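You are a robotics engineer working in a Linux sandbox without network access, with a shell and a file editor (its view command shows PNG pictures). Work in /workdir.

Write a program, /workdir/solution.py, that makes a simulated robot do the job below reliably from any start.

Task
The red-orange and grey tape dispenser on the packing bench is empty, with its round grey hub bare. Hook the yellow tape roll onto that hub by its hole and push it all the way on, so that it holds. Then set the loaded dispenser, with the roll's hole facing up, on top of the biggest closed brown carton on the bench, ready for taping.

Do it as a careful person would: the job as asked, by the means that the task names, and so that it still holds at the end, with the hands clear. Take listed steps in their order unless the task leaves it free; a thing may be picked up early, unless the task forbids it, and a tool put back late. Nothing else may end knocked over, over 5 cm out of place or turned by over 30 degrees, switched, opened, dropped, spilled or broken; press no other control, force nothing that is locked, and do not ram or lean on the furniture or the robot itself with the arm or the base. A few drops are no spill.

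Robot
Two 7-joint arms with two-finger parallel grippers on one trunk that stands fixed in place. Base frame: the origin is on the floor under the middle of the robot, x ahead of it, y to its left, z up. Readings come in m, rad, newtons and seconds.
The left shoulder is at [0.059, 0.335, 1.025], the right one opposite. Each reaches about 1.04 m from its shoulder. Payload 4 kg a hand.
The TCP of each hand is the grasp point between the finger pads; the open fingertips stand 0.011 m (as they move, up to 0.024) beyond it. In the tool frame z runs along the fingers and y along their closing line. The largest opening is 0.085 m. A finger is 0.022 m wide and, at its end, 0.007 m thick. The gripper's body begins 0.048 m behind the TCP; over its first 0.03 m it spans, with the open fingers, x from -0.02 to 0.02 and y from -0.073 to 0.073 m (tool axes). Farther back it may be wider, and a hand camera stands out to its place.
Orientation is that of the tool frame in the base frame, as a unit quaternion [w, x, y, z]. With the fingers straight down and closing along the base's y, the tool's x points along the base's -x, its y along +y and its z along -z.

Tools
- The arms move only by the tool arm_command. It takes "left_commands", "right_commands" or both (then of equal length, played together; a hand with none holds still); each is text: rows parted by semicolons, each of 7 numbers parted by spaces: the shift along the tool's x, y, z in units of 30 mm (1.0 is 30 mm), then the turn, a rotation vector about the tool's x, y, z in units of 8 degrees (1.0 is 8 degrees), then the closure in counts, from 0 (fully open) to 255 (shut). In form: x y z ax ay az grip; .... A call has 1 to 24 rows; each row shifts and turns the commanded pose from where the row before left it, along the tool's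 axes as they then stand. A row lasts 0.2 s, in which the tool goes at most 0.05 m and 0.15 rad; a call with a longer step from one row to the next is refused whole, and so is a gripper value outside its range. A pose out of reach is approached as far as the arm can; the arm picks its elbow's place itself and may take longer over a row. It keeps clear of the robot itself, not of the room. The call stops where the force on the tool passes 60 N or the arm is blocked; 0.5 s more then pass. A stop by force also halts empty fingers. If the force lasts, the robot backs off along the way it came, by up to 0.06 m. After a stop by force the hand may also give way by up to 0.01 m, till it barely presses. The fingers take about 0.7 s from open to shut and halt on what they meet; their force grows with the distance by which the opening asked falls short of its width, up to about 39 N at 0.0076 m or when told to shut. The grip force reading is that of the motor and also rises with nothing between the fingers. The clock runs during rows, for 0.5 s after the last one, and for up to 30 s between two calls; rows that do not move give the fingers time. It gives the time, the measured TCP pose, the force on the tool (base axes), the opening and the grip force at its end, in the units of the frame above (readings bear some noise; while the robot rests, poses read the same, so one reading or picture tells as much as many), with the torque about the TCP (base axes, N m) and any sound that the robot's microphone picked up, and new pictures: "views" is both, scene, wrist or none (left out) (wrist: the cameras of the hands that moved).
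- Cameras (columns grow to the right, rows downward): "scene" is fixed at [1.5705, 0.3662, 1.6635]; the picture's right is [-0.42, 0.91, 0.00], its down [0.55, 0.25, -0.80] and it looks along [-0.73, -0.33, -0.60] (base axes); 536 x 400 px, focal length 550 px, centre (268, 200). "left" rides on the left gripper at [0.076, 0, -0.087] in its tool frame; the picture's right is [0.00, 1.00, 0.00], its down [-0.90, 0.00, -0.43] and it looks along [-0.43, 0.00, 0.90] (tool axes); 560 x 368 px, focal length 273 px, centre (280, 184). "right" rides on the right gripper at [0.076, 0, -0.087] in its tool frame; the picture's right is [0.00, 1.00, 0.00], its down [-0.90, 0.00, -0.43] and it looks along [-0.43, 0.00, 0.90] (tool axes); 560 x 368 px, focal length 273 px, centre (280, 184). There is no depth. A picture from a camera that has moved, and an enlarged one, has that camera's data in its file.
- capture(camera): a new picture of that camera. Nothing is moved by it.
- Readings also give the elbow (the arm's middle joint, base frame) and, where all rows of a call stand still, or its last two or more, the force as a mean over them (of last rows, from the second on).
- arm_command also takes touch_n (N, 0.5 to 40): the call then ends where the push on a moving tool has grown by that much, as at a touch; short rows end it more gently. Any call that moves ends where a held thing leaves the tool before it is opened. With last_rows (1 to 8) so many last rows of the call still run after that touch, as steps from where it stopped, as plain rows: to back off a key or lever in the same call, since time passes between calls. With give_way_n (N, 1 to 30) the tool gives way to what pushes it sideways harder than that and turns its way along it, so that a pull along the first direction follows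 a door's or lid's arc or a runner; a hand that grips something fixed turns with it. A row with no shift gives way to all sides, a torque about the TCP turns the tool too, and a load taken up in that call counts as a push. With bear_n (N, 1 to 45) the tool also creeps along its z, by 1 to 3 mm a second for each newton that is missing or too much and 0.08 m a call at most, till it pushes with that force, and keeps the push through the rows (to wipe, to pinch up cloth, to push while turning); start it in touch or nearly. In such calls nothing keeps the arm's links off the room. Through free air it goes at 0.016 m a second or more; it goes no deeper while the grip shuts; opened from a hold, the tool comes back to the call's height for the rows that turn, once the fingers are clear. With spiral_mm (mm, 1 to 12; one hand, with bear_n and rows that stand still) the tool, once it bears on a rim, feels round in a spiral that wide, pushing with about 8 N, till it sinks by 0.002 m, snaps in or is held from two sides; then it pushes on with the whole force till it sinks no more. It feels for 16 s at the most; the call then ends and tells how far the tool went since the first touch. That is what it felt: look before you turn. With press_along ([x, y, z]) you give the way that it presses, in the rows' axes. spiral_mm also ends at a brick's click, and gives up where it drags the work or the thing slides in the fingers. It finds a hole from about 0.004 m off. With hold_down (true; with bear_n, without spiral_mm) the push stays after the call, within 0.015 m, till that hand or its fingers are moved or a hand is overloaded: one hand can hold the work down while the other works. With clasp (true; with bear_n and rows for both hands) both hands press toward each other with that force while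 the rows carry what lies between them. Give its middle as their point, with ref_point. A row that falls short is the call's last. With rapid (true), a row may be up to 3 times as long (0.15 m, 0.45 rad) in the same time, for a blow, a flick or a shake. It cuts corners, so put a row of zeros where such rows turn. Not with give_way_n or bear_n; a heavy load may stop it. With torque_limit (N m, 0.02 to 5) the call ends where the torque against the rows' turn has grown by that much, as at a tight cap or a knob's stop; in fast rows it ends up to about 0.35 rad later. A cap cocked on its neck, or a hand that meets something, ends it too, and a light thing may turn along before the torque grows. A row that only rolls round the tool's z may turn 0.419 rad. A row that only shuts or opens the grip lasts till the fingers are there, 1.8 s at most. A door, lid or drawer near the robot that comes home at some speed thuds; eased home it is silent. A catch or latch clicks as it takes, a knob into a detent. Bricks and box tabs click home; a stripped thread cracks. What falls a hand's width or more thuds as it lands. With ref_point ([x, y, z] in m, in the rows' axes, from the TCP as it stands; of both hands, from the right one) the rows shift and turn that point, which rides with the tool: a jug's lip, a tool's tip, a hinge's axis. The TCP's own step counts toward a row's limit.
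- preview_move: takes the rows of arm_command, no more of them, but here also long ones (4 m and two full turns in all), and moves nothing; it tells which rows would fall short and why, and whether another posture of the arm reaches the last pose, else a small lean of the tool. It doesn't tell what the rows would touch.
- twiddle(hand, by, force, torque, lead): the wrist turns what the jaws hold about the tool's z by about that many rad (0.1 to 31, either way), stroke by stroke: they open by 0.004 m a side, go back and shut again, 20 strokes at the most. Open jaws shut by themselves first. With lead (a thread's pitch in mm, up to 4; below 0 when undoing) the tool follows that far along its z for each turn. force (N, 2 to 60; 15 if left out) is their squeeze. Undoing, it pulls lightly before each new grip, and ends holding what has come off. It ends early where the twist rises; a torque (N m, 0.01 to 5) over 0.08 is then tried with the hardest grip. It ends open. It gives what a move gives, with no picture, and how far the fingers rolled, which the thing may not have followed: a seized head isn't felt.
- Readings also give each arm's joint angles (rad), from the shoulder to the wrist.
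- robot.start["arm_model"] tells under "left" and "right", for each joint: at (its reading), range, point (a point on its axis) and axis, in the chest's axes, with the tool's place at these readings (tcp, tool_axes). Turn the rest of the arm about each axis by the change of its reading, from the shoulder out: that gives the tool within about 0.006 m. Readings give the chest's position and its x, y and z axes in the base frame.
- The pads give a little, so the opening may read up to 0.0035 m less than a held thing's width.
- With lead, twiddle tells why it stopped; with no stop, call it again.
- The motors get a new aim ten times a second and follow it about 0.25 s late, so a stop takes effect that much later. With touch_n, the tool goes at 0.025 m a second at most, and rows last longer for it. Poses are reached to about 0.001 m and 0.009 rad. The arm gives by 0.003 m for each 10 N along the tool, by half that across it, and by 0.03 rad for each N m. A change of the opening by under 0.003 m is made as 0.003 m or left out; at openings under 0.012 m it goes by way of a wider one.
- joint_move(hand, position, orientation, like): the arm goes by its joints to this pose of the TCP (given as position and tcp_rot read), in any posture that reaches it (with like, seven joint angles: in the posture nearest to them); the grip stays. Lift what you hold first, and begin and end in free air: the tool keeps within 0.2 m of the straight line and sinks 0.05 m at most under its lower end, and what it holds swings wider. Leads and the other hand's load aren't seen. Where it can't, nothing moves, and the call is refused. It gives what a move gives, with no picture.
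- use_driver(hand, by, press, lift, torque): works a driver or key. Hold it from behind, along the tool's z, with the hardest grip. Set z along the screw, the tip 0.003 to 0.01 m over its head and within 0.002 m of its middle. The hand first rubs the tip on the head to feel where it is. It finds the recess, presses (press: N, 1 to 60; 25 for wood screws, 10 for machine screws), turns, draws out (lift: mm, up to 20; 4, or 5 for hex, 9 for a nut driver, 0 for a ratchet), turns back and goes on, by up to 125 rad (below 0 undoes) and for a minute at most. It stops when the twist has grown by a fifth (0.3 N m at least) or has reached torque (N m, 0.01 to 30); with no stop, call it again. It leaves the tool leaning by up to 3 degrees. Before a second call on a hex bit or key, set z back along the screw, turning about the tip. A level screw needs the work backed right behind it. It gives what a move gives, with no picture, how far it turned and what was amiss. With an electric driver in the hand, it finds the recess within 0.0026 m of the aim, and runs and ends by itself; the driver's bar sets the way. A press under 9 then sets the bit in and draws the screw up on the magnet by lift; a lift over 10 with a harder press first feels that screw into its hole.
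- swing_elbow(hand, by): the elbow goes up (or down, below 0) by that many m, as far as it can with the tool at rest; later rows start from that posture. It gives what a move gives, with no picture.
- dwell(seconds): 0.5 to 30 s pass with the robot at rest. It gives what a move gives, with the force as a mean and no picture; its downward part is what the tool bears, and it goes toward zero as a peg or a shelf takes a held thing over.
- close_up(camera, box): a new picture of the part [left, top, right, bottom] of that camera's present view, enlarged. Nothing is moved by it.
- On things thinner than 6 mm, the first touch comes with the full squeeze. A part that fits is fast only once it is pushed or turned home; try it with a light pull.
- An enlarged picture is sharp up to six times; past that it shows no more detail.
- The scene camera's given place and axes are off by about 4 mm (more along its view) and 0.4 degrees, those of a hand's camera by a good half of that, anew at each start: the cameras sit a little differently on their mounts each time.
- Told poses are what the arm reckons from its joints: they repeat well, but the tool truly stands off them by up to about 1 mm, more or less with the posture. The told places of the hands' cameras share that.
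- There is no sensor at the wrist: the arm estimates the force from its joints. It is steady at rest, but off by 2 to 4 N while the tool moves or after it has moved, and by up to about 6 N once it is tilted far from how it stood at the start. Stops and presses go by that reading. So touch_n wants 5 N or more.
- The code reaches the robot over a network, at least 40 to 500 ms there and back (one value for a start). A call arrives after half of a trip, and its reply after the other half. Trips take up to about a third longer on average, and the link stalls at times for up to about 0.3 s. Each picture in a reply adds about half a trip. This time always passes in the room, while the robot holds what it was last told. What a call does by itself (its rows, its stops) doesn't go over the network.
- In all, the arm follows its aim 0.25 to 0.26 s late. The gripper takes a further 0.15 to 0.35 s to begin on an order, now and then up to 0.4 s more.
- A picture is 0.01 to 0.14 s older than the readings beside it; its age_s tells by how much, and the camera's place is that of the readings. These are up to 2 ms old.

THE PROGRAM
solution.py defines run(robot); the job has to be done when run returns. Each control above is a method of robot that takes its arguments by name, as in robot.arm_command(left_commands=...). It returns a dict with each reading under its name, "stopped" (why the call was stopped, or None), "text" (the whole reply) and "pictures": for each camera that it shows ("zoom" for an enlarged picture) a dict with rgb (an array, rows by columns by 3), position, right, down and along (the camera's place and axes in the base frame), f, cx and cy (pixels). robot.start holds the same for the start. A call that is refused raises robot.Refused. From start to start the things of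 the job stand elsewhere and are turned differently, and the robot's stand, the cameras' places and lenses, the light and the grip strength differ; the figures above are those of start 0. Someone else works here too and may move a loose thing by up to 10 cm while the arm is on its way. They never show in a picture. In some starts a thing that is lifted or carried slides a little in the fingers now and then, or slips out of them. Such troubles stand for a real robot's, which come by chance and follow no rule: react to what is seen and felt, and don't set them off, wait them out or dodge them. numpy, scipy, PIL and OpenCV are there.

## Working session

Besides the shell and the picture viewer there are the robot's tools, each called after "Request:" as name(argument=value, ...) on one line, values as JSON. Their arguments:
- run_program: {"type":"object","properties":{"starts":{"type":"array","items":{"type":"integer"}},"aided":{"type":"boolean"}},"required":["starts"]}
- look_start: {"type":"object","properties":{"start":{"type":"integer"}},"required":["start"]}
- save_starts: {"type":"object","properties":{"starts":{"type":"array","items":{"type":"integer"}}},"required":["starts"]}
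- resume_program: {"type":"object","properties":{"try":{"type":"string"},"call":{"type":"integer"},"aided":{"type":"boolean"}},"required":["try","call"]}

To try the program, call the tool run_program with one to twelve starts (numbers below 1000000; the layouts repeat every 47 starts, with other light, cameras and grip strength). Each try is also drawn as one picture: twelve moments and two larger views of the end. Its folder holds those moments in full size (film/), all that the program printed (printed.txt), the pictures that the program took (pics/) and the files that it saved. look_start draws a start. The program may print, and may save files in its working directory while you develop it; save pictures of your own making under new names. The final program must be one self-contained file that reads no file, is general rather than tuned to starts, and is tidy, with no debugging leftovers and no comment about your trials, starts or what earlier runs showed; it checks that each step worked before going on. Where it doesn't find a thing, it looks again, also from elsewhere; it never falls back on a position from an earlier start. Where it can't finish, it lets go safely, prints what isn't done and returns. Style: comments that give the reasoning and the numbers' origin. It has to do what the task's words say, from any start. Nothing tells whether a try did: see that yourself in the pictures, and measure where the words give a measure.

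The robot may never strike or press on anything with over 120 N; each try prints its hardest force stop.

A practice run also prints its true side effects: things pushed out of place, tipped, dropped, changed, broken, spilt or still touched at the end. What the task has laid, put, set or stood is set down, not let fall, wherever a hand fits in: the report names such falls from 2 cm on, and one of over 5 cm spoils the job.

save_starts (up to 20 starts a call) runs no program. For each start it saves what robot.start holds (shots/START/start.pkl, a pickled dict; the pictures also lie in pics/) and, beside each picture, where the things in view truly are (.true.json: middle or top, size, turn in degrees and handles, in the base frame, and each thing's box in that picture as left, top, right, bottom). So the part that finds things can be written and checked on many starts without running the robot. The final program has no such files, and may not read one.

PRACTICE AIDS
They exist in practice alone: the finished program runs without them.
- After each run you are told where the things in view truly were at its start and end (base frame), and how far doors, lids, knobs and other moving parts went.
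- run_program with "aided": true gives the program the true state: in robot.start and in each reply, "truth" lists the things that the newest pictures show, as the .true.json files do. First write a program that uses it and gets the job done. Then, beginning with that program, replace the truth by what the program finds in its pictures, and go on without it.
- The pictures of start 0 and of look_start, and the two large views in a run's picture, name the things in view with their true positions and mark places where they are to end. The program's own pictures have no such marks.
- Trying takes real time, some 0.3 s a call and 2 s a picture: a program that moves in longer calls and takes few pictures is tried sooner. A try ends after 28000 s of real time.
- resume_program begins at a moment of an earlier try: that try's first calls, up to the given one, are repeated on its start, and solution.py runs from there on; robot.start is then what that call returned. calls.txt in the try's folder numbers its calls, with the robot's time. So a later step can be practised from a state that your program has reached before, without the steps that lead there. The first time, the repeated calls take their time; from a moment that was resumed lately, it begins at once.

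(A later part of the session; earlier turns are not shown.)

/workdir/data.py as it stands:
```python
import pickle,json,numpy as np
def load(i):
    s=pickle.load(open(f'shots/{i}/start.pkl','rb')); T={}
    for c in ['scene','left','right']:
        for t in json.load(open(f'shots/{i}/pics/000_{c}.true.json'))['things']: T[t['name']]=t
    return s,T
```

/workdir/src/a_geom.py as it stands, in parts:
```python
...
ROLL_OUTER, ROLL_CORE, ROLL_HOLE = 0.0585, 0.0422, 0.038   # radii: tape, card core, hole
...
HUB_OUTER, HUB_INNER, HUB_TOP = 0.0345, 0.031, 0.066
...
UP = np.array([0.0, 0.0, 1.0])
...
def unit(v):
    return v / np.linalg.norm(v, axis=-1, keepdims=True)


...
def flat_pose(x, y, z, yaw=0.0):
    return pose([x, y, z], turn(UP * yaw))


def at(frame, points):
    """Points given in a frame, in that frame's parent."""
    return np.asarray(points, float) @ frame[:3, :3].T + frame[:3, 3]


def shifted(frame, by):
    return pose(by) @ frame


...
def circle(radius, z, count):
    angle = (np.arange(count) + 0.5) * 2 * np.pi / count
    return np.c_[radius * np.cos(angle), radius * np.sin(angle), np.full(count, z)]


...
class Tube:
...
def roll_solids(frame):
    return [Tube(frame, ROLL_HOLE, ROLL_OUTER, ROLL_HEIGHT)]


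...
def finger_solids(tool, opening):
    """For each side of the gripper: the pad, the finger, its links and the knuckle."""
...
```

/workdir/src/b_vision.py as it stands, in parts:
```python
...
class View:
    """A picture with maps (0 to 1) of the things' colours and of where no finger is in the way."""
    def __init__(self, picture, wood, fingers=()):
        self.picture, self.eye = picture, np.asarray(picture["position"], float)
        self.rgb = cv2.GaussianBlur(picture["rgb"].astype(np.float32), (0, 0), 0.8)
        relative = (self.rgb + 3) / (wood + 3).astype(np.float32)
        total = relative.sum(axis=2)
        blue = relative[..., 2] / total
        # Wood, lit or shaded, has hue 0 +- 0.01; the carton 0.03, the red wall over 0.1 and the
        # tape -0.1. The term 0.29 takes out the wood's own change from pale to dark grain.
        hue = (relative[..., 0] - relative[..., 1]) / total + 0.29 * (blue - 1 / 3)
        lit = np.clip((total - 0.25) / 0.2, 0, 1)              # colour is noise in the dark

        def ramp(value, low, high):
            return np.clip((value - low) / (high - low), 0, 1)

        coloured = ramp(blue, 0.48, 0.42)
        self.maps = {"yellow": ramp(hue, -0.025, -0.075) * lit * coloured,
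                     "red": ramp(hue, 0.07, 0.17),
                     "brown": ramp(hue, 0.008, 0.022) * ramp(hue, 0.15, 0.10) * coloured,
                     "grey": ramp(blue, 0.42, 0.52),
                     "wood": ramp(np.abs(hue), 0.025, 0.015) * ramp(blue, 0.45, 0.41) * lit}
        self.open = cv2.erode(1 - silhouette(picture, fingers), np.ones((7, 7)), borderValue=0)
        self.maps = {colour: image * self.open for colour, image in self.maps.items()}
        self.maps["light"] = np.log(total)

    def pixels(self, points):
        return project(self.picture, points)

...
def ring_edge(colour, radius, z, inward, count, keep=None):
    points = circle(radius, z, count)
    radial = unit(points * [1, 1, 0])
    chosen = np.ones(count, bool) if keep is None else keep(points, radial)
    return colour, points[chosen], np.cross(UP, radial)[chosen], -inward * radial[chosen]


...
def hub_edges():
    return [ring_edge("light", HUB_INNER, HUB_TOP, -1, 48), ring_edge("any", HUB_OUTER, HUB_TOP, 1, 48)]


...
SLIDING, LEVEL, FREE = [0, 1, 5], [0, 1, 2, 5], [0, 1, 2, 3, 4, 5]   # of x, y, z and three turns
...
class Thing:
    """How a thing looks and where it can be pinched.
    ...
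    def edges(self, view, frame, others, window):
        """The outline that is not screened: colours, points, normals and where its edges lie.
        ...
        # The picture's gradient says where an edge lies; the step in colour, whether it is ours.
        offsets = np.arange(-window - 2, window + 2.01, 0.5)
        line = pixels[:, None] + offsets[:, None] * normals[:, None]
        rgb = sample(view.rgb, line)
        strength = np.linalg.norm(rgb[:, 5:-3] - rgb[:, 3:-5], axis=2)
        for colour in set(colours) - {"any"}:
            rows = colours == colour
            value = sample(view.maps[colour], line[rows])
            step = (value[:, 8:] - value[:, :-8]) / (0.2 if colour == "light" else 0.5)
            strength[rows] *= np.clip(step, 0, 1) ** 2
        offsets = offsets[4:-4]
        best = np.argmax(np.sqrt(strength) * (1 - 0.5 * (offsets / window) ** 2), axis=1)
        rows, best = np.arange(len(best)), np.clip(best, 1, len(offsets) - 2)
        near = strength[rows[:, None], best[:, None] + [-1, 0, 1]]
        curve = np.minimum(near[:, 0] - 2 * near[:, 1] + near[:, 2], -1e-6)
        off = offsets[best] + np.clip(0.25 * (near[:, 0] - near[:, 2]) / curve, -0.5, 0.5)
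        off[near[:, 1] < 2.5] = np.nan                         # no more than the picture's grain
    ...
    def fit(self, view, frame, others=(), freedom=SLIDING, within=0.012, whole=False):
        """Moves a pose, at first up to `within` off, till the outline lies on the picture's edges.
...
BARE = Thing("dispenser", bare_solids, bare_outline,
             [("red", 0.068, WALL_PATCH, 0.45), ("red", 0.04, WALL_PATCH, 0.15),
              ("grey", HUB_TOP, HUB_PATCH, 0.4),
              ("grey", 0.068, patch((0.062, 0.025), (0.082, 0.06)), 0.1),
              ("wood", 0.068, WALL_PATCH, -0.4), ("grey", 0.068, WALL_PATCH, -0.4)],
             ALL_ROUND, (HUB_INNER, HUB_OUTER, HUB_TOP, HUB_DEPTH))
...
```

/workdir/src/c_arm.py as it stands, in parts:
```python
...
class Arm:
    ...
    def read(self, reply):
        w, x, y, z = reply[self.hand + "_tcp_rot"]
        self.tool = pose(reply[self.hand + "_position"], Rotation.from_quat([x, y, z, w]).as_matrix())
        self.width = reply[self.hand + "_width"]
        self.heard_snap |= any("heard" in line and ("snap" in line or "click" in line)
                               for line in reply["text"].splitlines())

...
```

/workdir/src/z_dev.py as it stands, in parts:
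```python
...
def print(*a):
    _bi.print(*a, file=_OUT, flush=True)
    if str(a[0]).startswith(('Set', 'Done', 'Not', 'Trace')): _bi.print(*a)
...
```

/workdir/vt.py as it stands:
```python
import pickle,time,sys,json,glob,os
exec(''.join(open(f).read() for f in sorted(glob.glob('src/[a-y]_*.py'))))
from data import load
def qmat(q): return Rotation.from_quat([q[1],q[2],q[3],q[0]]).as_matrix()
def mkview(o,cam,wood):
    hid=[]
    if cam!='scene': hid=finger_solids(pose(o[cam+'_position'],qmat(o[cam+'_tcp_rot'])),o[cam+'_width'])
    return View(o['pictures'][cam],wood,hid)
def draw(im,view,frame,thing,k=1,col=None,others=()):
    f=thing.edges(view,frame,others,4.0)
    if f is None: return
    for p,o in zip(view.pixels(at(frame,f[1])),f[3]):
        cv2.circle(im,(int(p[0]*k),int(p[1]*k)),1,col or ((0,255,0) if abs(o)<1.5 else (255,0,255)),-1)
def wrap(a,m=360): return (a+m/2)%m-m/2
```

```bash
cd /workdir && grep -n "^\[6[89]\]\|^\[7[0-7]\]" -A1 runs/012_start28/log.txt | cut -c1-250; tail -8 runs/012_start28/calls.txt | cut -c1-400; ls runs/012_start28/film; cat runs/012_start28/printed.txt | head
```

```text
135:[68] t136.0 right arm_c r17  p[0.8539, 0.1974, 0.8405] F[-0.2, -1.1, 0.5] w0.0851 q[0.6, 1.3, 0.3, 0.6, -0.9, 0.3, 0.7]
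136:[69] t137.4 right arm_c r1  p[0.8547, 0.1968, 0.8403] F[1.2, -1.5, 0.4] w0.0564 q[0.6, 1.3, 0.3, 0.6, -0.9, 0.3, 0.7]
137:[70] capture right roll=[0.887, 0.174, 0.743]/-93.0/0 dispenser=[0.882, 0.153, 0.749]/-161.0/0 carton=[0.943, -0.153, 0.775]/-10.0/0
138-      fit [70] loaded dispenser q0.70 [0.8867 0.171  0.71  ] yaw -159 tilt 0.0 err [-0.3 -3.   0. ]
139:[71] t139.2 right arm_c r2  p[0.8567, 0.2011, 0.8205] F[1.2, -0.9, 1.2] w0.0564 q[0.7, 1.4, 0.5, 0.6, -0.9, 0.3, 0.5]
140:[72] t142.0 right arm_c r11 {'touch_n': 7.0} p[0.8564, 0.2013, 0.7795] F[2.4, 0.2, 1.0] w0.0564 q[0.7, 1.4, 0.4, 0.6, -0.9, 0.3, 0.5]
141:[73] t147.6 right arm_c r1  p[0.8565, 0.2014, 0.7819] F[0.3, 0.1, 5.2] w0.0336 q[0.7, 1.4, 0.4, 0.6, -0.9, 0.2, 0.5]
142:[74] t148.9 right arm_c r3  p[0.8538, 0.1992, 0.7837] F[1.9, -0.9, -1.6] w0.0336 q[0.7, 1.4, 0.4, 0.6, -0.9, 0.3, 0.5]
143:[75] t151.0 right arm_c r6  p[0.8383, 0.1857, 0.7956] F[0.5, -1.3, 0.2] w0.0336 q[0.7, 1.4, 0.5, 0.6, -0.8, 0.5, 0.3]
144-      ! stops so far: 1
--
148:[76] t151.8 right arm_c r1  p[0.8335, 0.1824, 0.789] F[-1.6, -1.2, -2.9] w0.0336 q[0.7, 1.4, 0.5, 0.6, -0.8, 0.5, 0.3]
149-      ! stops so far: 1
150:[77] t153.4 right arm_c r2  p[0.8482, 0.1935, 0.7935] F[-0.8, -0.9, -3.0] w0.0336 q[0.6, 1.4, 0.1, 0.6, -0.8, 0.3, 0.8]
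151-      ! stops so far: 2
70 137.6 s capture
71 139.2 s arm_command
72 142.0 s arm_command
73 147.6 s arm_command
74 148.9 s arm_command
75 151.0 s arm_command
76 151.8 s arm_command
77 153.4 s arm_command
00_0s.png
01_9s.png
02_33s.png
03_40s.png
04_52s.png
05_64s.png
06_74s.png
07_98s.png
08_115s.png
09_122s.png
10_139s.png
11_154s.png
Setback: the dispenser doesn't come to stand
Setback: the right arm stopped: stopped in row 6 (right hand): the arm was blocked (hand on something outside); the commanded pose is now the measured one
Traceback (most recent call last):
  File "solution.py", line 1103, in run
    try: _run(_Proxy(robot))
         ~~~~^^^^^^^^^^^^^^^
  File "solution.py", line 1037, in run
    job.stand_back()
    ~~~~~~~~~~~~~~^^
  File "solution.py", line 1097, in g
```

View /workdir/runs/012_start28/film.png

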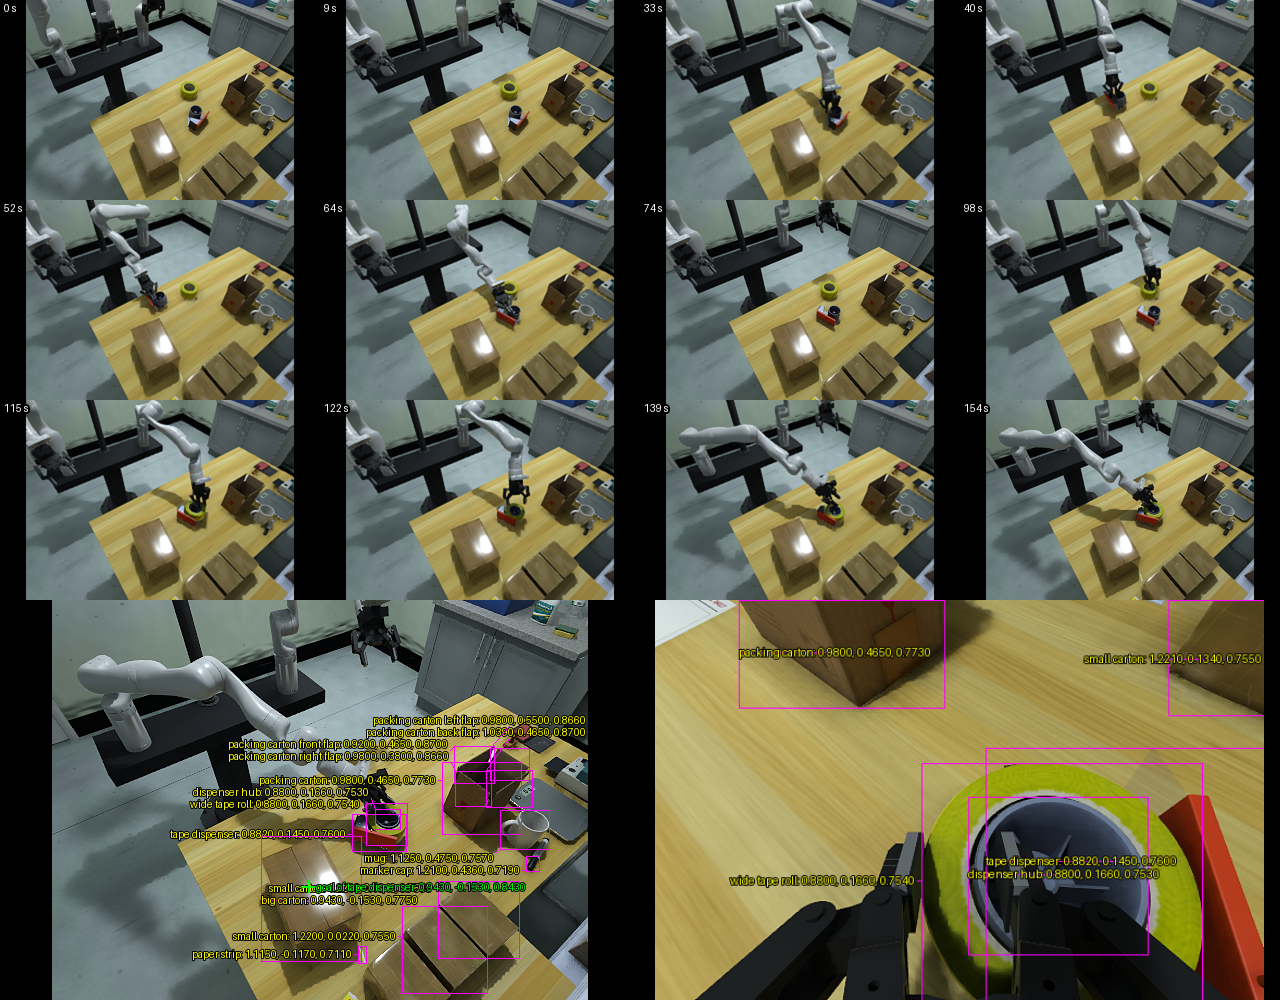

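```bash
cd /workdir && cat > solution.py <<'EOF'
import numpy as np
from scipy.spatial.transform import Rotation
def run(robot):
    s=robot.start
    print(s['text'])
    w,x,y,z=s['right_tcp_rot']; R=Rotation.from_quat([x,y,z,w]).as_matrix()
    d=R.T@np.array([0,0,0.007])/0.03
    rows='; '.join([f"{d[0]:.4f} {d[1]:.4f} {d[2]:.4f} 0 0 0 255"]*3)
    long='; '.join([f"{d[0]*3:.4f} {d[1]*3:.4f} {d[2]*3:.4f} 0 0 0 255"]*6)
    print(robot.preview_move(right_commands=long)['text'])
    for k in range(3):
        o=robot.arm_command(right_commands=rows)
        print('\n'.join(l for l in o['text'].split('\n') if not l.startswith(('left','chest'))))
        o=robot.dwell(seconds=2)
        print(o['right_position'],o['right_joint angles'],o['right_force'])
    import json
    print(json.dumps(s['arm_model']['right']) if 'arm_model' in s else None)
EOF
python3 - <<'EOF'
import pickle,json
s=pickle.load(open('/workdir/shots/0/start.pkl','rb'))
print(json.dumps(s['arm_model']['right'],default=lambda a:a.tolist()))
EOF
```

```text
{"at": [-0.21171, 0.3091, -0.86289, 1.41564, 0.233, 1.52175, 2.50158], "range": [[-3.05433, 3.05433], [-2.19911, 2.19911], [-3.05433, 3.05433], [0.03491, 2.53073], [-3.05433, 3.05433], [-2.04204, 2.04204], [-3.05433, 3.05433]], "point": [[0.06, -0.33, -0.1284], [0.0589, -0.3353, 0.0], [0.1201, -0.3549, 0.2004], [0.179, -0.3634, 0.4023], [0.3426, -0.2342, 0.3937], [0.4274, -0.171, 0.3886], [0.4274, -0.1707, 0.2212]], "axis": [[0.0, 0.0, 1.0], [0.2101, 0.9777, 0.0], [-0.2974, 0.0639, -0.9526], [-0.571, 0.7877, 0.2311], [-0.802, -0.5954, 0.0481], [-0.5961, 0.8029, 0.0005], [-0.0004, -0.0009, 1.0]], "slides": [false, false, false, false, false, false, false], "tcp": [0.4274, -0.1706, 0.0791], "tool_axes": [[-1.0, 0.0013, -0.0004], [0.0013, 1.0, 0.0009],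 [0.0004, 0.0009, -1.0]]}
```

Request:
resume_program(try="012_start28", call=73)

```text
start 28: the program ran to its end; ended at 160 s after 7 calls; force stops 0; side effects: dispenser hub is still touched; dispenser roll is still touched; picture: runs/013_start28/film.png
truly, at the start (base frame, m): dispenser hub middle [0.889, 0.18, 0.743], turned to -0.0 degrees (shut 0.0, open 360.0); tape dispenser middle [0.909, 0.172, 0.749], turned -78.0 degrees; big carton middle [0.943, -0.153, 0.775], turned -10.0 degrees
truly, at the end (base frame, m): dispenser hub middle [0.874, 0.161, 0.747], turned to 86.6 degrees (shut 0.0, open 360.0); tape dispenser middle [0.869, 0.141, 0.754], turned -162.0 degrees; big carton middle [0.943, -0.153, 0.775], turned -10.0 degrees; wide tape roll middle [0.874, 0.161, 0.747], turned -103.0 degrees; packing carton right flap middle [0.98, 0.38, 0.866], turned to 5.0 degrees (shut -90.0, open 60.0); packing carton front flap middle [0.92, 0.465, 0.87], turned to 6.0 degrees (shut -90.0, open 60.0); packing carton middle [0.98, 0.465, 0.773], turned -90.0 degrees; packing carton back flap middle [1.039, 0.465, 0.87], turned to 4.0 degrees (shut -90.0, open 60.0); small carton middle [1.221, 0.134, 0.755], turned -91.0 degrees; packing carton left flap middle [0.98, 0.55, 0.866], turned to 7.0 degrees (shut -90.0, open 60.0); mug middle [1.125, 0.475, 0.757], turned -130.0 degrees; small carton middle [1.22, 0.022, 0.755], turned -91.0 degrees; paper strip middle [1.115, -0.117, 0.711], its own corners [[1.095, -0.113, 0.71], [1.132, -0.127, 0.71], [1.135, -0.122, 0.71], [1.098, -0.107, 0.71]], 100% lying open; marker cap middle [1.21, 0.436, 0.719], turned -168.0 degrees
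truly, parts that move: dispenser hub turns from 0 (shut) to 360 (open) degrees: -0 at the start, -3.2 to 125.7 on the way, 86.6 at the end; packing carton front flap turns from -90 (shut) to 60 (open) degrees: 6 at the start, 6 to 6 on the way, 6 at the end; packing carton right flap turns from -90 (shut) to 60 (open) degrees: 5 at the start, 5 to 5 on the way, 5 at the end; packing carton back flap turns from -90 (shut) to 60 (open) degrees: 4 at the start, 4 to 4 on the way, 4 at the end; packing carton left flap turns from -90 (shut) to 60 (open) degrees: 7 at the start, 7 to 7 on the way, 7 at the end
65]
chest position: [-0.0001, -0.0, 1.0249]
chest axes: [[1.0, 0.0, 0.0001], [0.0, 1.0, 0.0], [-0.0001, 0.0, 1.0]]
every row is in reach
clock: 149.0
right_position: [0.8538, 0.1987, 0.7835]
right_tcp_rot: [-0.131, 0.853, 0.255, 0.435]
right_force: [0.6, -0.6, -0.9]
right_moment: [-0.03, 0.28, -0.07]
right_width: 0.0336
right_grip_force: 49.6
right_joint angles: [0.689, 1.419, 0.417, 0.588, -0.873, 0.271, 0.492]
right_elbow: [0.385, -0.07, 1.0861]
right joints allow a turn about the tool's z of: [3.665, -3.491]
[0.8535, 0.1988, 0.7827] [0.689, 1.419, 0.415, 0.59, -0.874, 0.267, 0.494] [0.5, -0.5, -1.5]
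clock: 153.3
right_position: [0.8503, 0.1967, 0.7834]
right_tcp_rot: [-0.129, 0.858, 0.256, 0.427]
right_force: [-0.9, -2.2, -2.1]
right_moment: [0.14, -0.25, -0.02]
right_width: 0.0336
right_grip_force: 50.3
right_joint angles: [0.702, 1.412, 0.463, 0.599, -0.92, 0.3, 0.501]
right_elbow: [0.3812, -0.0659, 1.0879]
right joints allow a turn about the tool's z of: [3.665, -3.491]
stops so far: 1
stopped in row 3 (right hand): the arm was blocked (hand on something outside); the commanded pose is now the measured one
[0.8502, 0.1967, 0.7833] [0.703, 1.412, 0.461, 0.6, -0.92, 0.297, 0.503] [-0.4, -1.8, -1.0]
clock: 157.2
right_position: [0.8474, 0.1938, 0.7859]
right_tcp_rot: [-0.125, 0.862, 0.258, 0.418]
right_force: [0.9, -0.4, -4.1]
right_moment: [0.02, 0.07, -0.15]
right_width: 0.0336
right_grip_force: 50.2
right_joint angles: [0.707, 1.401, 0.482, 0.604, -0.904, 0.332, 0.473]
right_elbow: [0.3801, -0.0651, 1.092]
right joints allow a turn about the tool's z of: [3.665, -3.491]
stops so far: 1
[0.8476, 0.1938, 0.7857] [0.707, 1.403, 0.482, 0.604, -0.906, 0.33, 0.475] [0.8, -0.5, -4.2]
{"at": [0.29706, 0.39497, -0.39898, 1.32436, 0.1508, 1.45194, 2.45515], "range": [[-3.05433, 3.05433], [-2.19911, 2.19911], [-3.05433, 3.05433], [0.03491, 2.53073], [-3.05433, 3.05433], [-2.04204, 2.04204], [-3.05433, 3.05433]], "point": [[0.06, -0.33, -0.1284], [0.0616, -0.3351, 0.0], [0.1408, -0.3175, 0.1942], [0.2143, -0.2889, 0.3893], [0.3705, -0.1528, 0.3656], [0.4518, -0.086, 0.353], [0.4517, -0.0859, 0.1855]], "axis": [[0.0, 0.0, 1.0], [-0.2927, 0.9562, 0.0], [-0.3679, -0.1126, -0.923], [-0.6126, 0.7761, 0.1495], [-0.7682, -0.6292, 0.1186], [-0.6336, 0.7737, 0.0003], [0.0002, -0.0003, 1.0]], "slides": [false, false, false, false, false, false, false], "tcp": [0.4516, -0.0858, 0.0435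], "tool_axes": [[-1.0, 0.0002, 0.0002], [0.0002, 1.0, 0.0003], [-0.0002, 0.0003, -1.0]]}
```

```bash
cd /workdir && for s in 26 19 9 1; do echo == $s; grep "right arm_c\|left arm_c" runs/012_start$s/log.txt | tail -16 | head -12 | cut -c1-200; done
cat > solution.py <<'EOF'
import numpy as np
from scipy.spatial.transform import Rotation
def run(robot):
    o=robot.start
    def mv(v,n,g):
        nonlocal o
        w,x,y,z=o['right_tcp_rot']; R=Rotation.from_quat([x,y,z,w]).as_matrix()
        d=R.T@np.array(v)/0.03/n
        o=robot.arm_command(right_commands='; '.join([f"{d[0]:.4f} {d[1]:.4f} {d[2]:.4f} 0 0 0 {g}"]*n))
        print(v,o['clock'],o['right_position'],o['right_joint angles'],o['right_force'],o['stopped'])
    mv([0,0,0.02],3,86); mv([0,0,0.04],3,86); mv([0,0,-0.06],8,86); mv([0,0,0.003],1,86); mv([0,0,0],1,255)
    mv([0,0,0.02],3,255); mv([-0.03,-0.02,0.01],4,255); mv([-0.03,-0.02,0.01],4,255); mv([-0.03,-0.02,0.01],4,255); mv([0,0,0.05],4,255)
EOF
```

```text
== 26
[35] t75.5 right arm_c r4  p[0.6549, 0.1413, 0.8414] F[-0.5, 0.3, -2.3] w0.0853 q[0.4, 1.0, -0.4, 1.6, -0.2, -0.4, 0.5]
[36] t76.8 right arm_c r1  p[0.6555, 0.1406, 0.8411] F[0.0, 0.5, -2.2] w0.0565 q[0.4, 1.0, -0.4, 1.6, -0.2, -0.4, 0.5]
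[38] t78.5 right arm_c r2  p[0.6598, 0.1412, 0.8217] F[0.3, 1.1, 0.3] w0.0565 q[0.4, 1.0, -0.4, 1.6, -0.2, -0.4, 0.5]
[39] t82.0 right arm_c r11 {'touch_n': 7.0} p[0.6607, 0.1406, 0.7813] F[-2.2, 1.4, 1.5] w0.0565 q[0.4, 1.1, -0.4, 1.6, -0.2, -0.5, 0.5]
[40] t87.6 right arm_c r1  p[0.6604, 0.1408, 0.7815] F[-1.2, 1.5, 1.6] w0.0338 q[0.4, 1.1, -0.4, 1.6, -0.2, -0.5, 0.5]
[41] t88.7 right arm_c r3  p[0.6607, 0.1406, 0.8008] F[-1.2, 1.1, -3.5] w0.0338 q[0.4, 1.1, -0.4, 1.6, -0.2, -0.4, 0.5]
[42] t90.4 right arm_c r5  p[0.6596, 0.1409, 0.9202] F[0.6, 0.7, -5.2] w0.0338 q[0.4, 0.8, -0.3, 1.6, -0.3, -0.2, 0.5]
[43] t94.2 right arm_c r16  p[0.9634, -0.0918, 0.9323] F[-2.7, -0.3, -3.9] w0.0338 q[0.3, 1.1, 0.1, 0.7, -0.5, 0.3, 0.4]
[46] t95.6 right arm_c r2  p[0.9634, -0.0893, 0.9238] F[-1.1, 0.6, -4.3] w0.0338 q[0.3, 1.1, 0.2, 0.7, -0.4, 0.3, 0.4]
[47] t98.4 right arm_c r10 {'touch_n': 7.0} p[0.9644, -0.0893, 0.9118] F[0.2, 1.9, 0.8] w0.0338 q[0.3, 1.2, 0.1, 0.7, -0.4, 0.3, 0.4]
[48] t99.7 right arm_c r1  p[0.9637, -0.089, 0.9106] F[0.0, 0.8, -0.6] w0.0562 q[0.3, 1.2, 0.2, 0.7, -0.4, 0.3, 0.4]
[49] t101.1 right arm_c r4  p[0.9628, -0.088, 0.9713] F[-0.4, 1.7, -3.1] w0.0562 q[0.3, 1.1, 0.2, 0.7, -0.4, 0.4, 0.3]
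== 19
[31] t71.7 left arm_c r4  p[0.9169, 0.0044, 0.8477] F[3.9, 0.2, 0.0] w0.0851 q[0.5, 1.3, 0.6, 0.7, -0.8, 0.5, 0.4]
[32] t73.3 left arm_c r2  p[0.8869, -0.027, 0.8402] F[3.1, 0.6, -0.6] w0.0851 q[0.5, 1.2, 0.5, 0.8, -0.8, 0.5, 0.5]
[33] t74.9 left arm_c r1  p[0.8871, -0.0272, 0.8404] F[3.3, 0.2, -1.6] w0.0551 q[0.5, 1.2, 0.5, 0.8, -0.8, 0.5, 0.5]
[35] t77.0 left arm_c r2  p[0.8895, -0.0296, 0.8202] F[3.5, -0.3, -1.1] w0.0551 q[0.5, 1.2, 0.4, 0.7, -0.9, 0.5, 0.7]
[36] t80.0 left arm_c r11 {'touch_n': 7.0} p[0.8898, -0.0277, 0.7799] F[3.7, 1.1, -0.8] w0.0551 q[0.5, 1.3, 0.3, 0.7, -0.9, 0.4, 0.7]
[37] t85.9 left arm_c r1  p[0.8896, -0.0279, 0.7807] F[3.9, 0.3, 0.9] w0.0331 q[0.5, 1.3, 0.3, 0.7, -0.9, 0.4, 0.7]
[38] t87.3 left arm_c r3  p[0.8895, -0.0279, 0.7991] F[4.8, 0.1, -4.4] w0.0327 q[0.5, 1.3, 0.3, 0.7, -0.9, 0.5, 0.7]
[39] t89.5 left arm_c r6  p[0.8892, -0.0291, 0.9277] F[2.8, -0.4, -5.2] w0.0327 q[0.5, 1.1, 0.5, 0.7, -0.8, 0.7, 0.5]
[40] t92.9 left arm_c r13  p[0.57, -0.0843, 0.9333] F[3.1, 0.4, -5.1] w0.0323 q[0.9, 0.6, 0.3, 1.8, -0.9, -0.0, 0.7]
[43] t95.4 left arm_c r2  p[0.5682, -0.0844, 0.9206] F[4.6, 0.7, -5.3] w0.0323 q[1.0, 0.6, 0.3, 1.8, -0.9, 0.0, 0.7]
[44] t97.7 left arm_c r10 {'touch_n': 7.0} p[0.5695, -0.0836, 0.9111] F[4.7, -0.9, 1.7] w0.0327 q[0.9, 0.6, 0.3, 1.8, -0.9, -0.0, 0.7]
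[45] t99.3 left arm_c r1  p[0.5677, -0.0834, 0.9111] F[4.8, -0.1, -2.6] w0.0555 q[0.9, 0.6, 0.3, 1.8, -0.9, -0.0, 0.7]
== 9
[29] t63.3 right arm_c r9  p[0.5644, -0.1002, 0.8426] F[0.6, -1.6, -0.3] w0.0851 q[-0.2, 0.9, -0.9, 2.2, -0.8, -0.8, 1.0]
[30] t65.2 right arm_c r1  p[0.5645, -0.1001, 0.8418] F[2.1, -0.9, -0.2] w0.0551 q[-0.2, 0.9, -0.9, 2.2, -0.8, -0.8, 1.0]
[32] t66.9 right arm_c r2  p[0.5675, -0.0997, 0.822] F[1.6, -0.5, -1.5] w0.0551 q[-0.2, 1.0, -0.9, 2.2, -0.7, -0.9, 1.0]
[33] t69.7 right arm_c r11 {'touch_n': 7.0} p[0.5677, -0.0999, 0.7815] F[2.9, -0.6, 0.7] w0.0551 q[-0.2, 1.1, -0.9, 2.2, -0.6, -0.9, 1.0]
[34] t75.3 right arm_c r1  p[0.5677, -0.1002, 0.7817] F[3.8, -2.3, 1.9] w0.0327 q[-0.2, 1.1, -0.9, 2.2, -0.6, -0.9, 1.0]
[35] t76.5 right arm_c r3  p[0.5675, -0.0996, 0.8005] F[3.6, -0.8, -5.9] w0.0327 q[-0.2, 1.0, -0.9, 2.2, -0.6, -0.9, 1.0]
[36] t78.2 right arm_c r5  p[0.5689, -0.1003, 0.9205] F[2.4, -0.4, -5.1] w0.0327 q[-0.2, 0.7, -1.0, 2.1, -1.1, -0.6, 1.2]
[37] t81.8 right arm_c r15  p[0.9283, -0.1244, 0.9314] F[1.7, -0.7, -4.5] w0.0327 q[-0.0, 1.2, -1.0, 0.7, -2.0, -0.7, 2.7]
[40] t83.5 right arm_c r2  p[0.93, -0.1265, 0.9168] F[2.0, -0.3, -2.5] w0.0327 q[-0.0, 1.2, -0.9, 0.7, -1.9, -0.7, 2.7]
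[41] t85.4 right arm_c r10 {'touch_n': 7.0} p[0.9303, -0.127, 0.9111] F[2.1, -1.7, -1.2] w0.0327 q[-0.0, 1.2, -0.9, 0.7, -1.9, -0.7, 2.7]
[42] t86.6 right arm_c r1  p[0.9293, -0.1265, 0.911] F[2.8, -1.2, -0.6] w0.0548 q[-0.0, 1.2, -0.9, 0.7, -1.9, -0.7, 2.7]
[43] t88.3 right arm_c r5  p[0.9298, -0.1262, 0.9709] F[1.6, 0.4, -1.8] w0.0548 q[0.0, 1.2, -1.0, 0.6, -2.0, -0.9, 2.8]
== 1
[37] t83.7 right arm_c r1  p[0.9241, -0.0452, 0.8411] F[1.9, 2.3, -1.4] w0.0551 q[0.5, 1.2, 0.5, 0.7, -0.6, 0.5, 0.1]
[38] t84.9 right arm_c r2  p[0.9376, -0.0415, 0.8194] F[3.1, 2.1, -3.5] w0.0551 q[0.4, 1.3, 0.4, 0.7, -0.6, 0.3, 0.3]
[39] t87.8 right arm_c r11 {'touch_n': 7.0} p[0.9379, -0.0418, 0.78] F[2.0, 1.6, -3.8] w0.0551 q[0.4, 1.3, 0.3, 0.7, -0.6, 0.3, 0.3]
[40] t93.5 right arm_c r1  p[0.9366, -0.0419, 0.7815] F[3.2, 3.1, -0.8] w0.0337 q[0.4, 1.3, 0.3, 0.7, -0.6, 0.3, 0.3]
[41] t94.8 right arm_c r3  p[0.9374, -0.0418, 0.7976] F[1.4, 2.1, -7.1] w0.0337 q[0.4, 1.3, 0.4, 0.7, -0.6, 0.3, 0.2]
[42] t96.9 right arm_c r6  p[0.9357, -0.0426, 0.9129] F[0.7, 2.3, -8.7] w0.0337 q[0.5, 1.2, 0.5, 0.7, -0.6, 0.5, 0.2]
[43] t100.4 right arm_c r14  p[0.671, -0.2314, 0.9449] F[1.7, -0.3, -7.5] w0.0337 q[-0.3, 0.6, -0.5, 2.0, -0.3, -0.3, 0.6]
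[44] t101.4 right arm_c r1  p[0.6702, -0.2313, 0.9338] F[2.5, -1.0, -7.9] w0.0337 q[-0.3, 0.6, -0.5, 2.0, -0.4, -0.3, 0.6]
[47] t103.6 right arm_c r2  p[0.6733, -0.2286, 0.918] F[1.9, -0.3, -6.6] w0.0337 q[-0.2, 0.6, -0.5, 2.0, -0.4, -0.3, 0.6]
[48] t105.6 right arm_c r10 {'touch_n': 7.0} p[0.6742, -0.2275, 0.9116] F[2.9, 2.8, -2.5] w0.0333 q[-0.2, 0.6, -0.5, 2.0, -0.3, -0.3, 0.6]
[49] t107.0 right arm_c r1  p[0.6733, -0.2287, 0.9106] F[1.3, 0.5, -3.5] w0.0554 q[-0.2, 0.6, -0.5, 2.0, -0.3, -0.3, 0.6]
[50] t108.7 right arm_c r5  p[0.6729, -0.2283, 0.9711] F[2.1, 1.6, -4.7] w0.0554 q[-0.2, 0.5, -0.4, 1.9, -0.4, -0.1, 0.6]
```

Request:
resume_program(try="012_start28", call=72)

```text
start 28: the program ran to its end; ended at 160 s after 10 calls; force stops 0; side effects: dispenser hub is still touched; dispenser roll is still touched; picture: runs/014_start28/film.png
truly, at the start (base frame, m): dispenser hub middle [0.889, 0.18, 0.743], turned to -0.0 degrees (shut 0.0, open 360.0); tape dispenser middle [0.909, 0.172, 0.749], turned -78.0 degrees; big carton middle [0.943, -0.153, 0.775], turned -10.0 degrees
truly, at the end (base frame, m): dispenser hub middle [0.796, 0.111, 0.84], turned to 95.7 degrees (shut 0.0, open 360.0); tape dispenser middle [0.789, 0.09, 0.846], turned -165.0 degrees; big carton middle [0.943, -0.153, 0.775], turned -10.0 degrees; wide tape roll middle [0.796, 0.111, 0.841], turned -97.0 degrees; packing carton right flap middle [0.98, 0.38, 0.866], turned to 5.0 degrees (shut -90.0, open 60.0); packing carton front flap middle [0.92, 0.465, 0.87], turned to 6.0 degrees (shut -90.0, open 60.0); packing carton middle [0.98, 0.465, 0.773], turned -90.0 degrees; packing carton back flap middle [1.039, 0.465, 0.87], turned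 to 4.0 degrees (shut -90.0, open 60.0)
truly, parts that move: dispenser hub turns from 0 (shut) to 360 (open) degrees: -0 at the start, -3.2 to 125.7 on the way, 95.7 at the end; packing carton front flap turns from -90 (shut) to 60 (open) degrees: 6 at the start, 6 to 6 on the way, 6 at the end; packing carton right flap turns from -90 (shut) to 60 (open) degrees: 5 at the start, 5 to 5 on the way, 5 at the end; packing carton back flap turns from -90 (shut) to 60 (open) degrees: 4 at the start, 4 to 4 on the way, 4 at the end; packing carton left flap turns from -90 (shut) to 60 (open) degrees: 7 at the start, 7 to 7 on the way, 7 at the end
[0, 0, 0.02] 143.2 [0.8563, 0.2018, 0.8] [0.695, 1.403, 0.431, 0.585, -0.869, 0.276, 0.482] [-0.1, 0.6, 1.8] None
[0, 0, 0.04] 144.5 [0.8563, 0.2017, 0.8404] [0.714, 1.346, 0.501, 0.602, -0.906, 0.337, 0.464] [-0.5, -1.6, 0.1] None
[0, 0, -0.06] 146.8 [0.8565, 0.2011, 0.7805] [0.693, 1.438, 0.438, 0.569, -0.913, 0.26, 0.511] [0.3, -0.4, 0.2] None
[0, 0, 0.003] 147.7 [0.8568, 0.2014, 0.7844] [0.695, 1.431, 0.438, 0.572, -0.911, 0.264, 0.51] [0.1, -0.3, 0.3] None
[0, 0, 0] 153.3 [0.8566, 0.2014, 0.7841] [0.693, 1.431, 0.435, 0.572, -0.913, 0.264, 0.511] [-0.9, -0.6, 3.1] None
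[0, 0, 0.02] 154.5 [0.8533, 0.1993, 0.7853] [0.696, 1.421, 0.447, 0.583, -0.901, 0.284, 0.494] [1.2, -1.2, -1.8] None
[-0.03, -0.02, 0.01] 156.0 [0.8262, 0.181, 0.8092] [0.642, 1.26, 0.147, 0.869, -0.901, 0.089, 0.771] [1.5, -0.6, -2.7] None
[-0.03, -0.02, 0.01] 157.4 [0.7962, 0.1618, 0.8224] [0.541, 1.161, -0.108, 1.079, -0.799, -0.08, 0.874] [1.4, 0.2, -2.7] None
[-0.03, -0.02, 0.01] 158.9 [0.7673, 0.1416, 0.8328] [0.443, 1.098, -0.297, 1.255, -0.733, -0.223, 0.935] [0.7, 0.3, -3.1] None
[0, 0, 0.05] 160.4 [0.7668, 0.1414, 0.8828] [0.518, 0.995, -0.14, 1.257, -0.85, -0.103, 0.934] [-0.4, -0.4, -1.5] None
```

```bash
cd /workdir && cat > lv.py <<'EOF'
exec(open('vt.py').read())
def loadlog(run):
    L=pickle.load(open(f'runs/{run}/log.pkl','rb')); V={}
    for e in L:
        if e['kind']=='view':
            e['pic']=dict(e['pic'],rgb=cv2.imdecode(e['pic']['rgb'],1)); V[e['n']]=e
    return V,[e for e in L if e['kind']!='view']
def V_(e): return View(e['pic'],e['wood'],finger_solids(e['tool'],e['width']) if e['tool'] is not None else ())
def save(name,im): cv2.imwrite('v/'+name,np.ascontiguousarray(im[...,::-1]))
EOF
python3 - <<'EOF'
exec(open('lv.py').read())
V,F=loadlog('012_start13')
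ims=[]
for n in (15,24,19,26,33,41):
    ims.append(V[n]['pic']['rgb'])
save('a.png',np.vstack([np.hstack(ims[i:i+2]) for i in (0,2,4)]))
EOF
```

```text
(no output)
```

View /workdir/v/a.png

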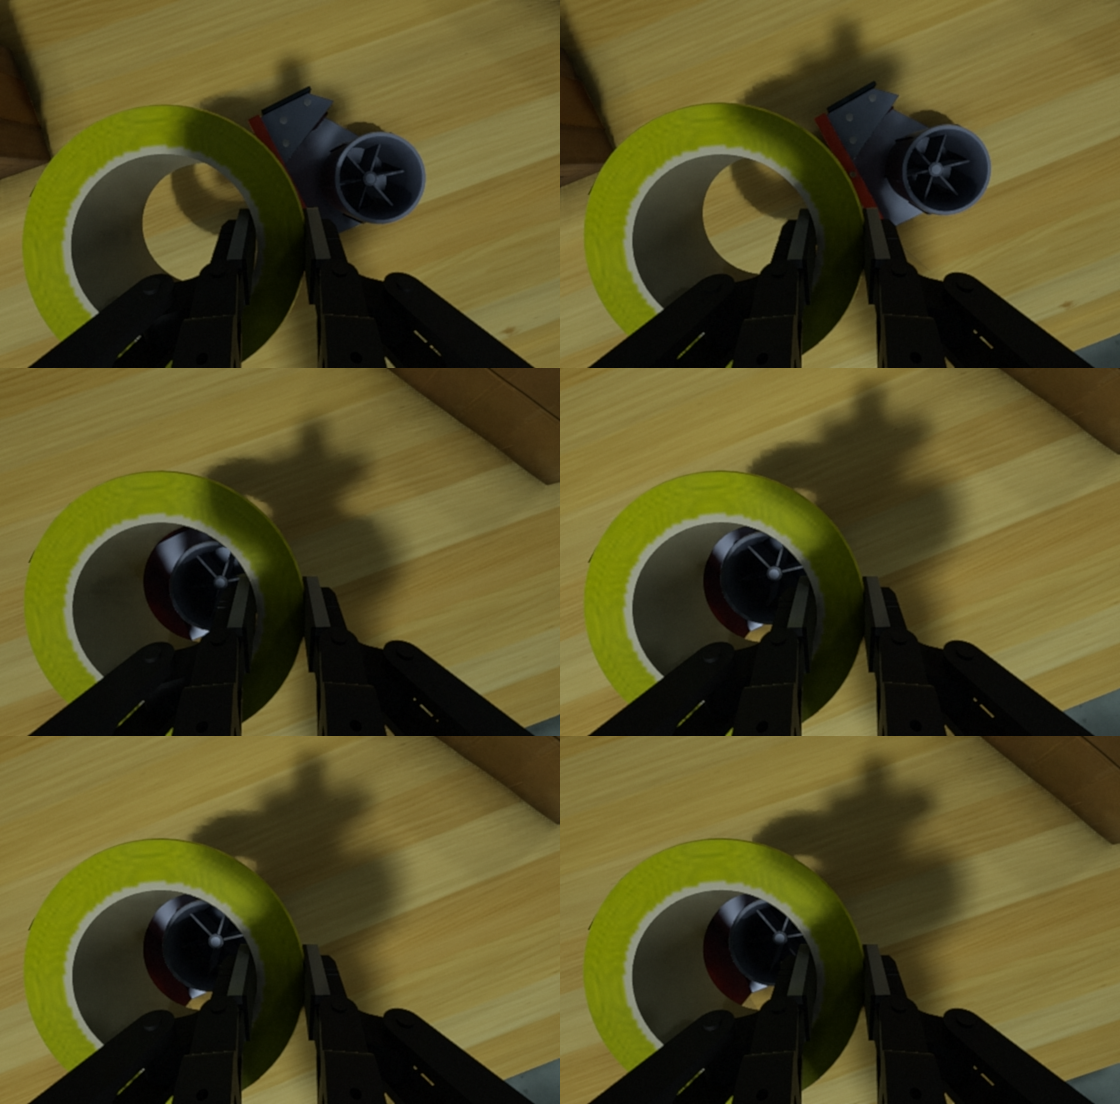

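```bash
cd /workdir && python3 - <<'EOF'
exec(open('lv.py').read())
V,F=loadlog('012_start13')
ims=[]
for n in (15,24,31,38):
    e=V[n]; v=V_(e); f=[x for x in F if x['n']==n and x['thing']=='dispenser'][0]
    K=4
    im=cv2.resize((255*(e['pic']['rgb']/255.)**0.6).astype(np.uint8),None,fx=K,fy=K,interpolation=cv2.INTER_CUBIC)
    r=BARE.edges(v,f['frame'],roll_solids(e['loads'][0][1]),4.0)
    for p,nn,o in zip(v.pixels(at(f['frame'],r[1])),r[2],r[3]):
        cv2.circle(im,(int(p[0]*K),int(p[1]*K)),1,(0,255,0),-1)
        if np.isfinite(o): q=p+nn*o; cv2.circle(im,(int(q[0]*K),int(q[1]*K)),1,(255,0,255),-1)
    c=(v.pixels(at(f['frame'],[0,0.015,HUB_TOP]))*K).astype(int)
    ims.append(im[c[1]-280:c[1]+240,c[0]-300:c[0]+320])
save('a.png',np.vstack([np.hstack(ims[i:i+2]) for i in (0,2)]))
EOF
```

```text
(no output)
```

View /workdir/v/a.png

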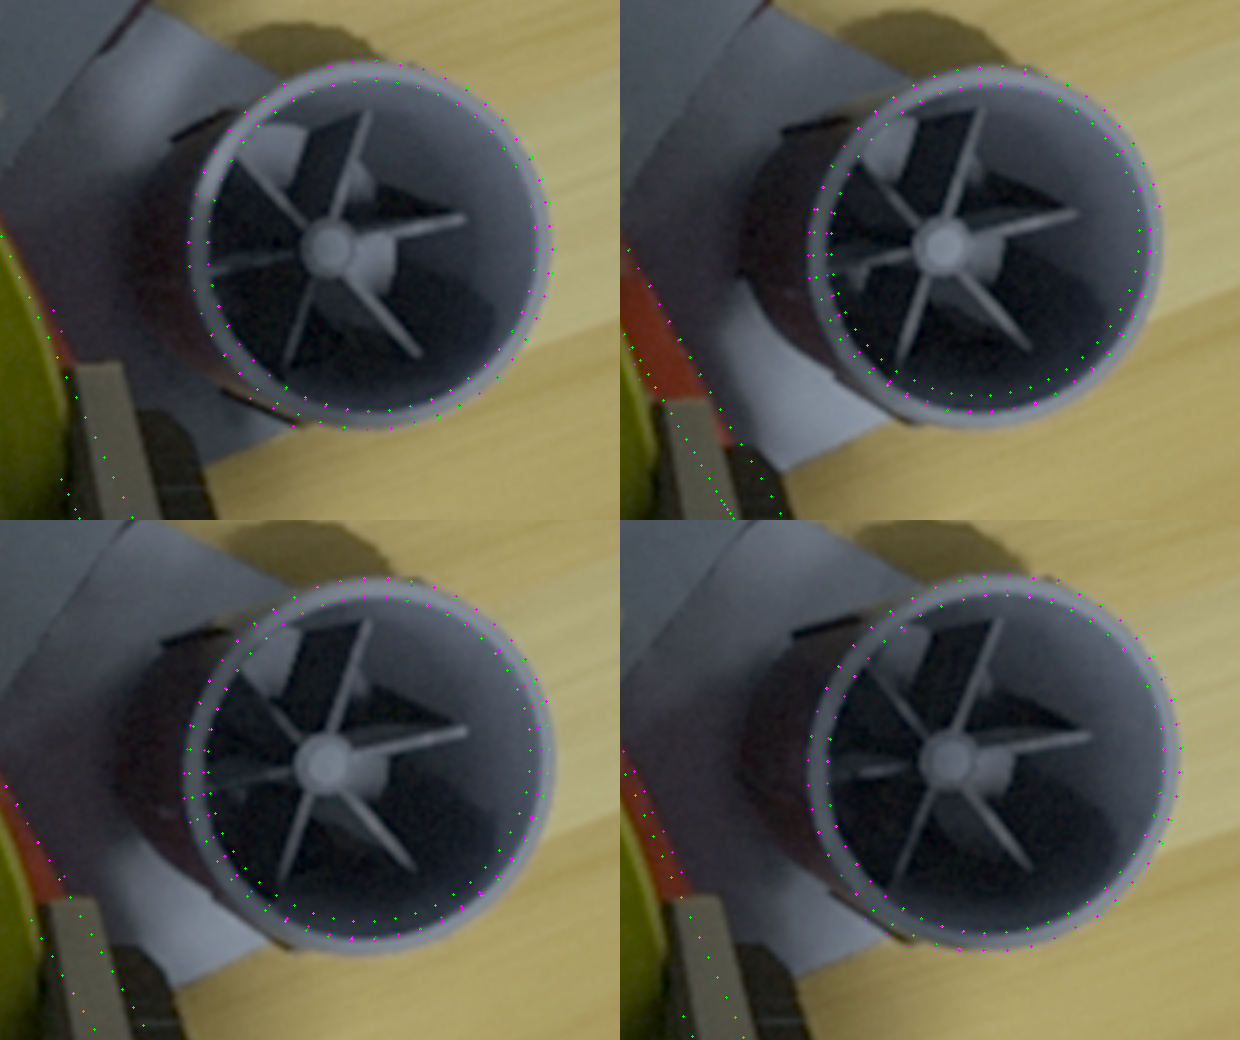

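```bash
cd /workdir && python3 - <<'EOF'
import re
s=open('src/b_vision.py').read()
s=s.replace('''        self.maps["light"] = np.log(total)
''','''        self.maps["light"] = np.log(total)
        self.maps["light grey"] = self.maps["light"] + self.maps["grey"]
''')
s=s.replace('''(0.2 if colour == "light" else 0.5)''','''(0.2 if "light" in colour else 0.5)''')
s=s.replace('''    return [ring_edge("light", HUB_INNER, HUB_TOP, -1, 48), ring_edge("any", HUB_OUTER, HUB_TOP, 1, 48)]''','''    return [ring_edge("light", HUB_INNER, HUB_TOP, -1, 48),
            ring_edge("light grey", HUB_OUTER, HUB_TOP, 1, 48)]''')
open('src/b_vision.py','w').write(s)
EOF
cat > cal.py <<'EOF'
exec(open('lv.py').read())
def ringfit(v,frame,colour,r,z,inward,others,keep=None):
    # fit xy + radius of one ring at a known height
    for it,w in enumerate([6,5,4,3,3,3]):
        T=Thing('x',lambda f:[],lambda eye:[ring_edge(colour,r,z,inward,120)],(),())
        e=T.edges(v,frame,others,w)
        if e is None: return None
        P,N,o=(a[np.isfinite(e[3])] for a in e[1:])
        if len(P)<40: return None
        px=v.pixels(at(frame,P)); J=[]
        for d in (frame[:3,:3].T@[1e-3,0,0],frame[:3,:3].T@[0,1e-3,0],unit(P*[1,1,0])*1e-3):
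            J.append(np.sum((v.pixels(at(frame,P+d))-px)*N,1))
        J=np.array(J).T; s=np.zeros(3)
        for sp in (w,w/2,1,0.7):
            W=J.T*(1+((o-J@s)/sp)**2)**-2; s=np.linalg.solve(W@J+1e-3*np.eye(3),W@o)
        frame=shifted(frame,[s[0]*1e-3,s[1]*1e-3,0]); r+=s[2]*1e-3
    return r,frame,len(P),np.median(np.abs(o))
for run in sorted(glob.glob('runs/01[12]*')+glob.glob('runs/01[5-9]*')):
    run=run[5:]
    try: V,F=loadlog(run)
    except Exception as x: continue
    for n,e in V.items():
        if e['cam']=='scene' or e['step']=='survey' or 'dispenser hub' not in e['truth']: continue
        v=V_(e); T=e['truth']; out=''
        fs={x['thing']:x['frame'] for x in F if x['n']==n}
        oth=[s for nm,f in e['loads'] if nm=='roll' for s in roll_solids(fs.get('roll',f))]
        if 'dispenser' in fs and not T['tape dispenser'].get('tilt'):
            f=flat_pose(*fs['dispenser'][:2,3],0.71); 
            f=BARE.fit(v,fs['dispenser'],oth,LEVEL)[0]; ray=f[:3,3]+UP*HUB_TOP-v.eye; f=shifted(f,ray*(0.71-f[2,3])/ray[2])
            for col,r,i in (('light',0.032,-1),('light grey',0.0355,1)):
                a=ringfit(v,f,col,r,HUB_TOP,i,oth)
                if a: out+=f" hub {a[0]*1000:.2f} n{a[2]} d{np.round((a[1][:2,3]-T['dispenser hub']['centre'][:2])*1000,1)}"
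        if 'roll' in fs and not T['wide tape roll'].get('tilt'):
            f=fs['roll']; z=T['wide tape roll']['centre'][2]-0.03
            for col,r,h,i in (('yellow',ROLL_CORE,0.06,-1),('light',ROLL_HOLE,0.06,-1),('any',ROLL_HOLE,0,1),('yellow',ROLL_OUTER,0.06,1)):
                ray=at(f,UP*h)-v.eye; c=v.eye+ray*(z+h-v.eye[2])/ray[2]
                a=ringfit(v,flat_pose(c[0],c[1],z),col,r*(z+h-v.eye[2])/ray[2],h,i,[Tube(flat_pose(c[0],c[1],z),0.04,0.05,0.058)] if h==0 else [])
                out+=f" | {a[0]*1000:.2f}" if a else ' | -'
            out+=f"  H{v.eye[2]-z-0.06:.3f}"
        if out: print(run[4:],n,e['cam'],out)
EOF
python3 cal.py; python3 -c "
import json
for t in json.load(open('/workdir/shots/0/pics/000_scene.true.json')) if 0 else []: pass
" ; grep -h -o '"name": "\(dispenser hub\|wide tape roll\|tape dispenser\)".\{0,200\}' $(ls shots/0/pics/*scene.true.json) | cut -c1-220
```

```text
"name": "dispenser hub", "centre": [0.86, 0.073, 0.743], "moves": "turns", "axis": [0.0, 0.0, 1.0], "pivot": [0.86, 0.073, 0.71], "now": -0.0, "shut_open": [0.0, 360.0], "box": [262, 307, 296, 354]}, {"name": "tape dispe
"name": "wide tape roll", "centre": [0.72, 0.23, 0.74], "size": [0.117, 0.117, 0.06], "yaw": -90.0, "tilt": 0, "foot_top_z": [0.71, 0.77], "box": [341, 280, 398, 339]}]}Traceback (most recent call last):
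  File "/workdir/cal.py", line 37, in <module>
    a=ringfit(v,flat_pose(c[0],c[1],z),col,r*(z+h-v.eye[2])/ray[2],h,i,[Tube(flat_pose(c[0],c[1],z),0.04,0.05,0.058)] if h==0 else [])
  File "/workdir/cal.py", line 6, in ringfit
    e=T.edges(v,frame,others,w)
  File "<string>", line 404, in edges
  File "<string>", line 275, in screened
    return _wrapreduction_any_all(a, np.logical_or, 'any', axis, out,
                                  keepdims=keepdims, where=where)
    return ufunc.reduce(obj, axis, bool, out, **passkwargs)
           ~~~~~~~~~~~~^^^^^^^^^^^^^^^^^^^^^^^^^^^^^^^^^^^^
numpy.exceptions.AxisError: axis 2 is out of bounds for array of dimension 1
```

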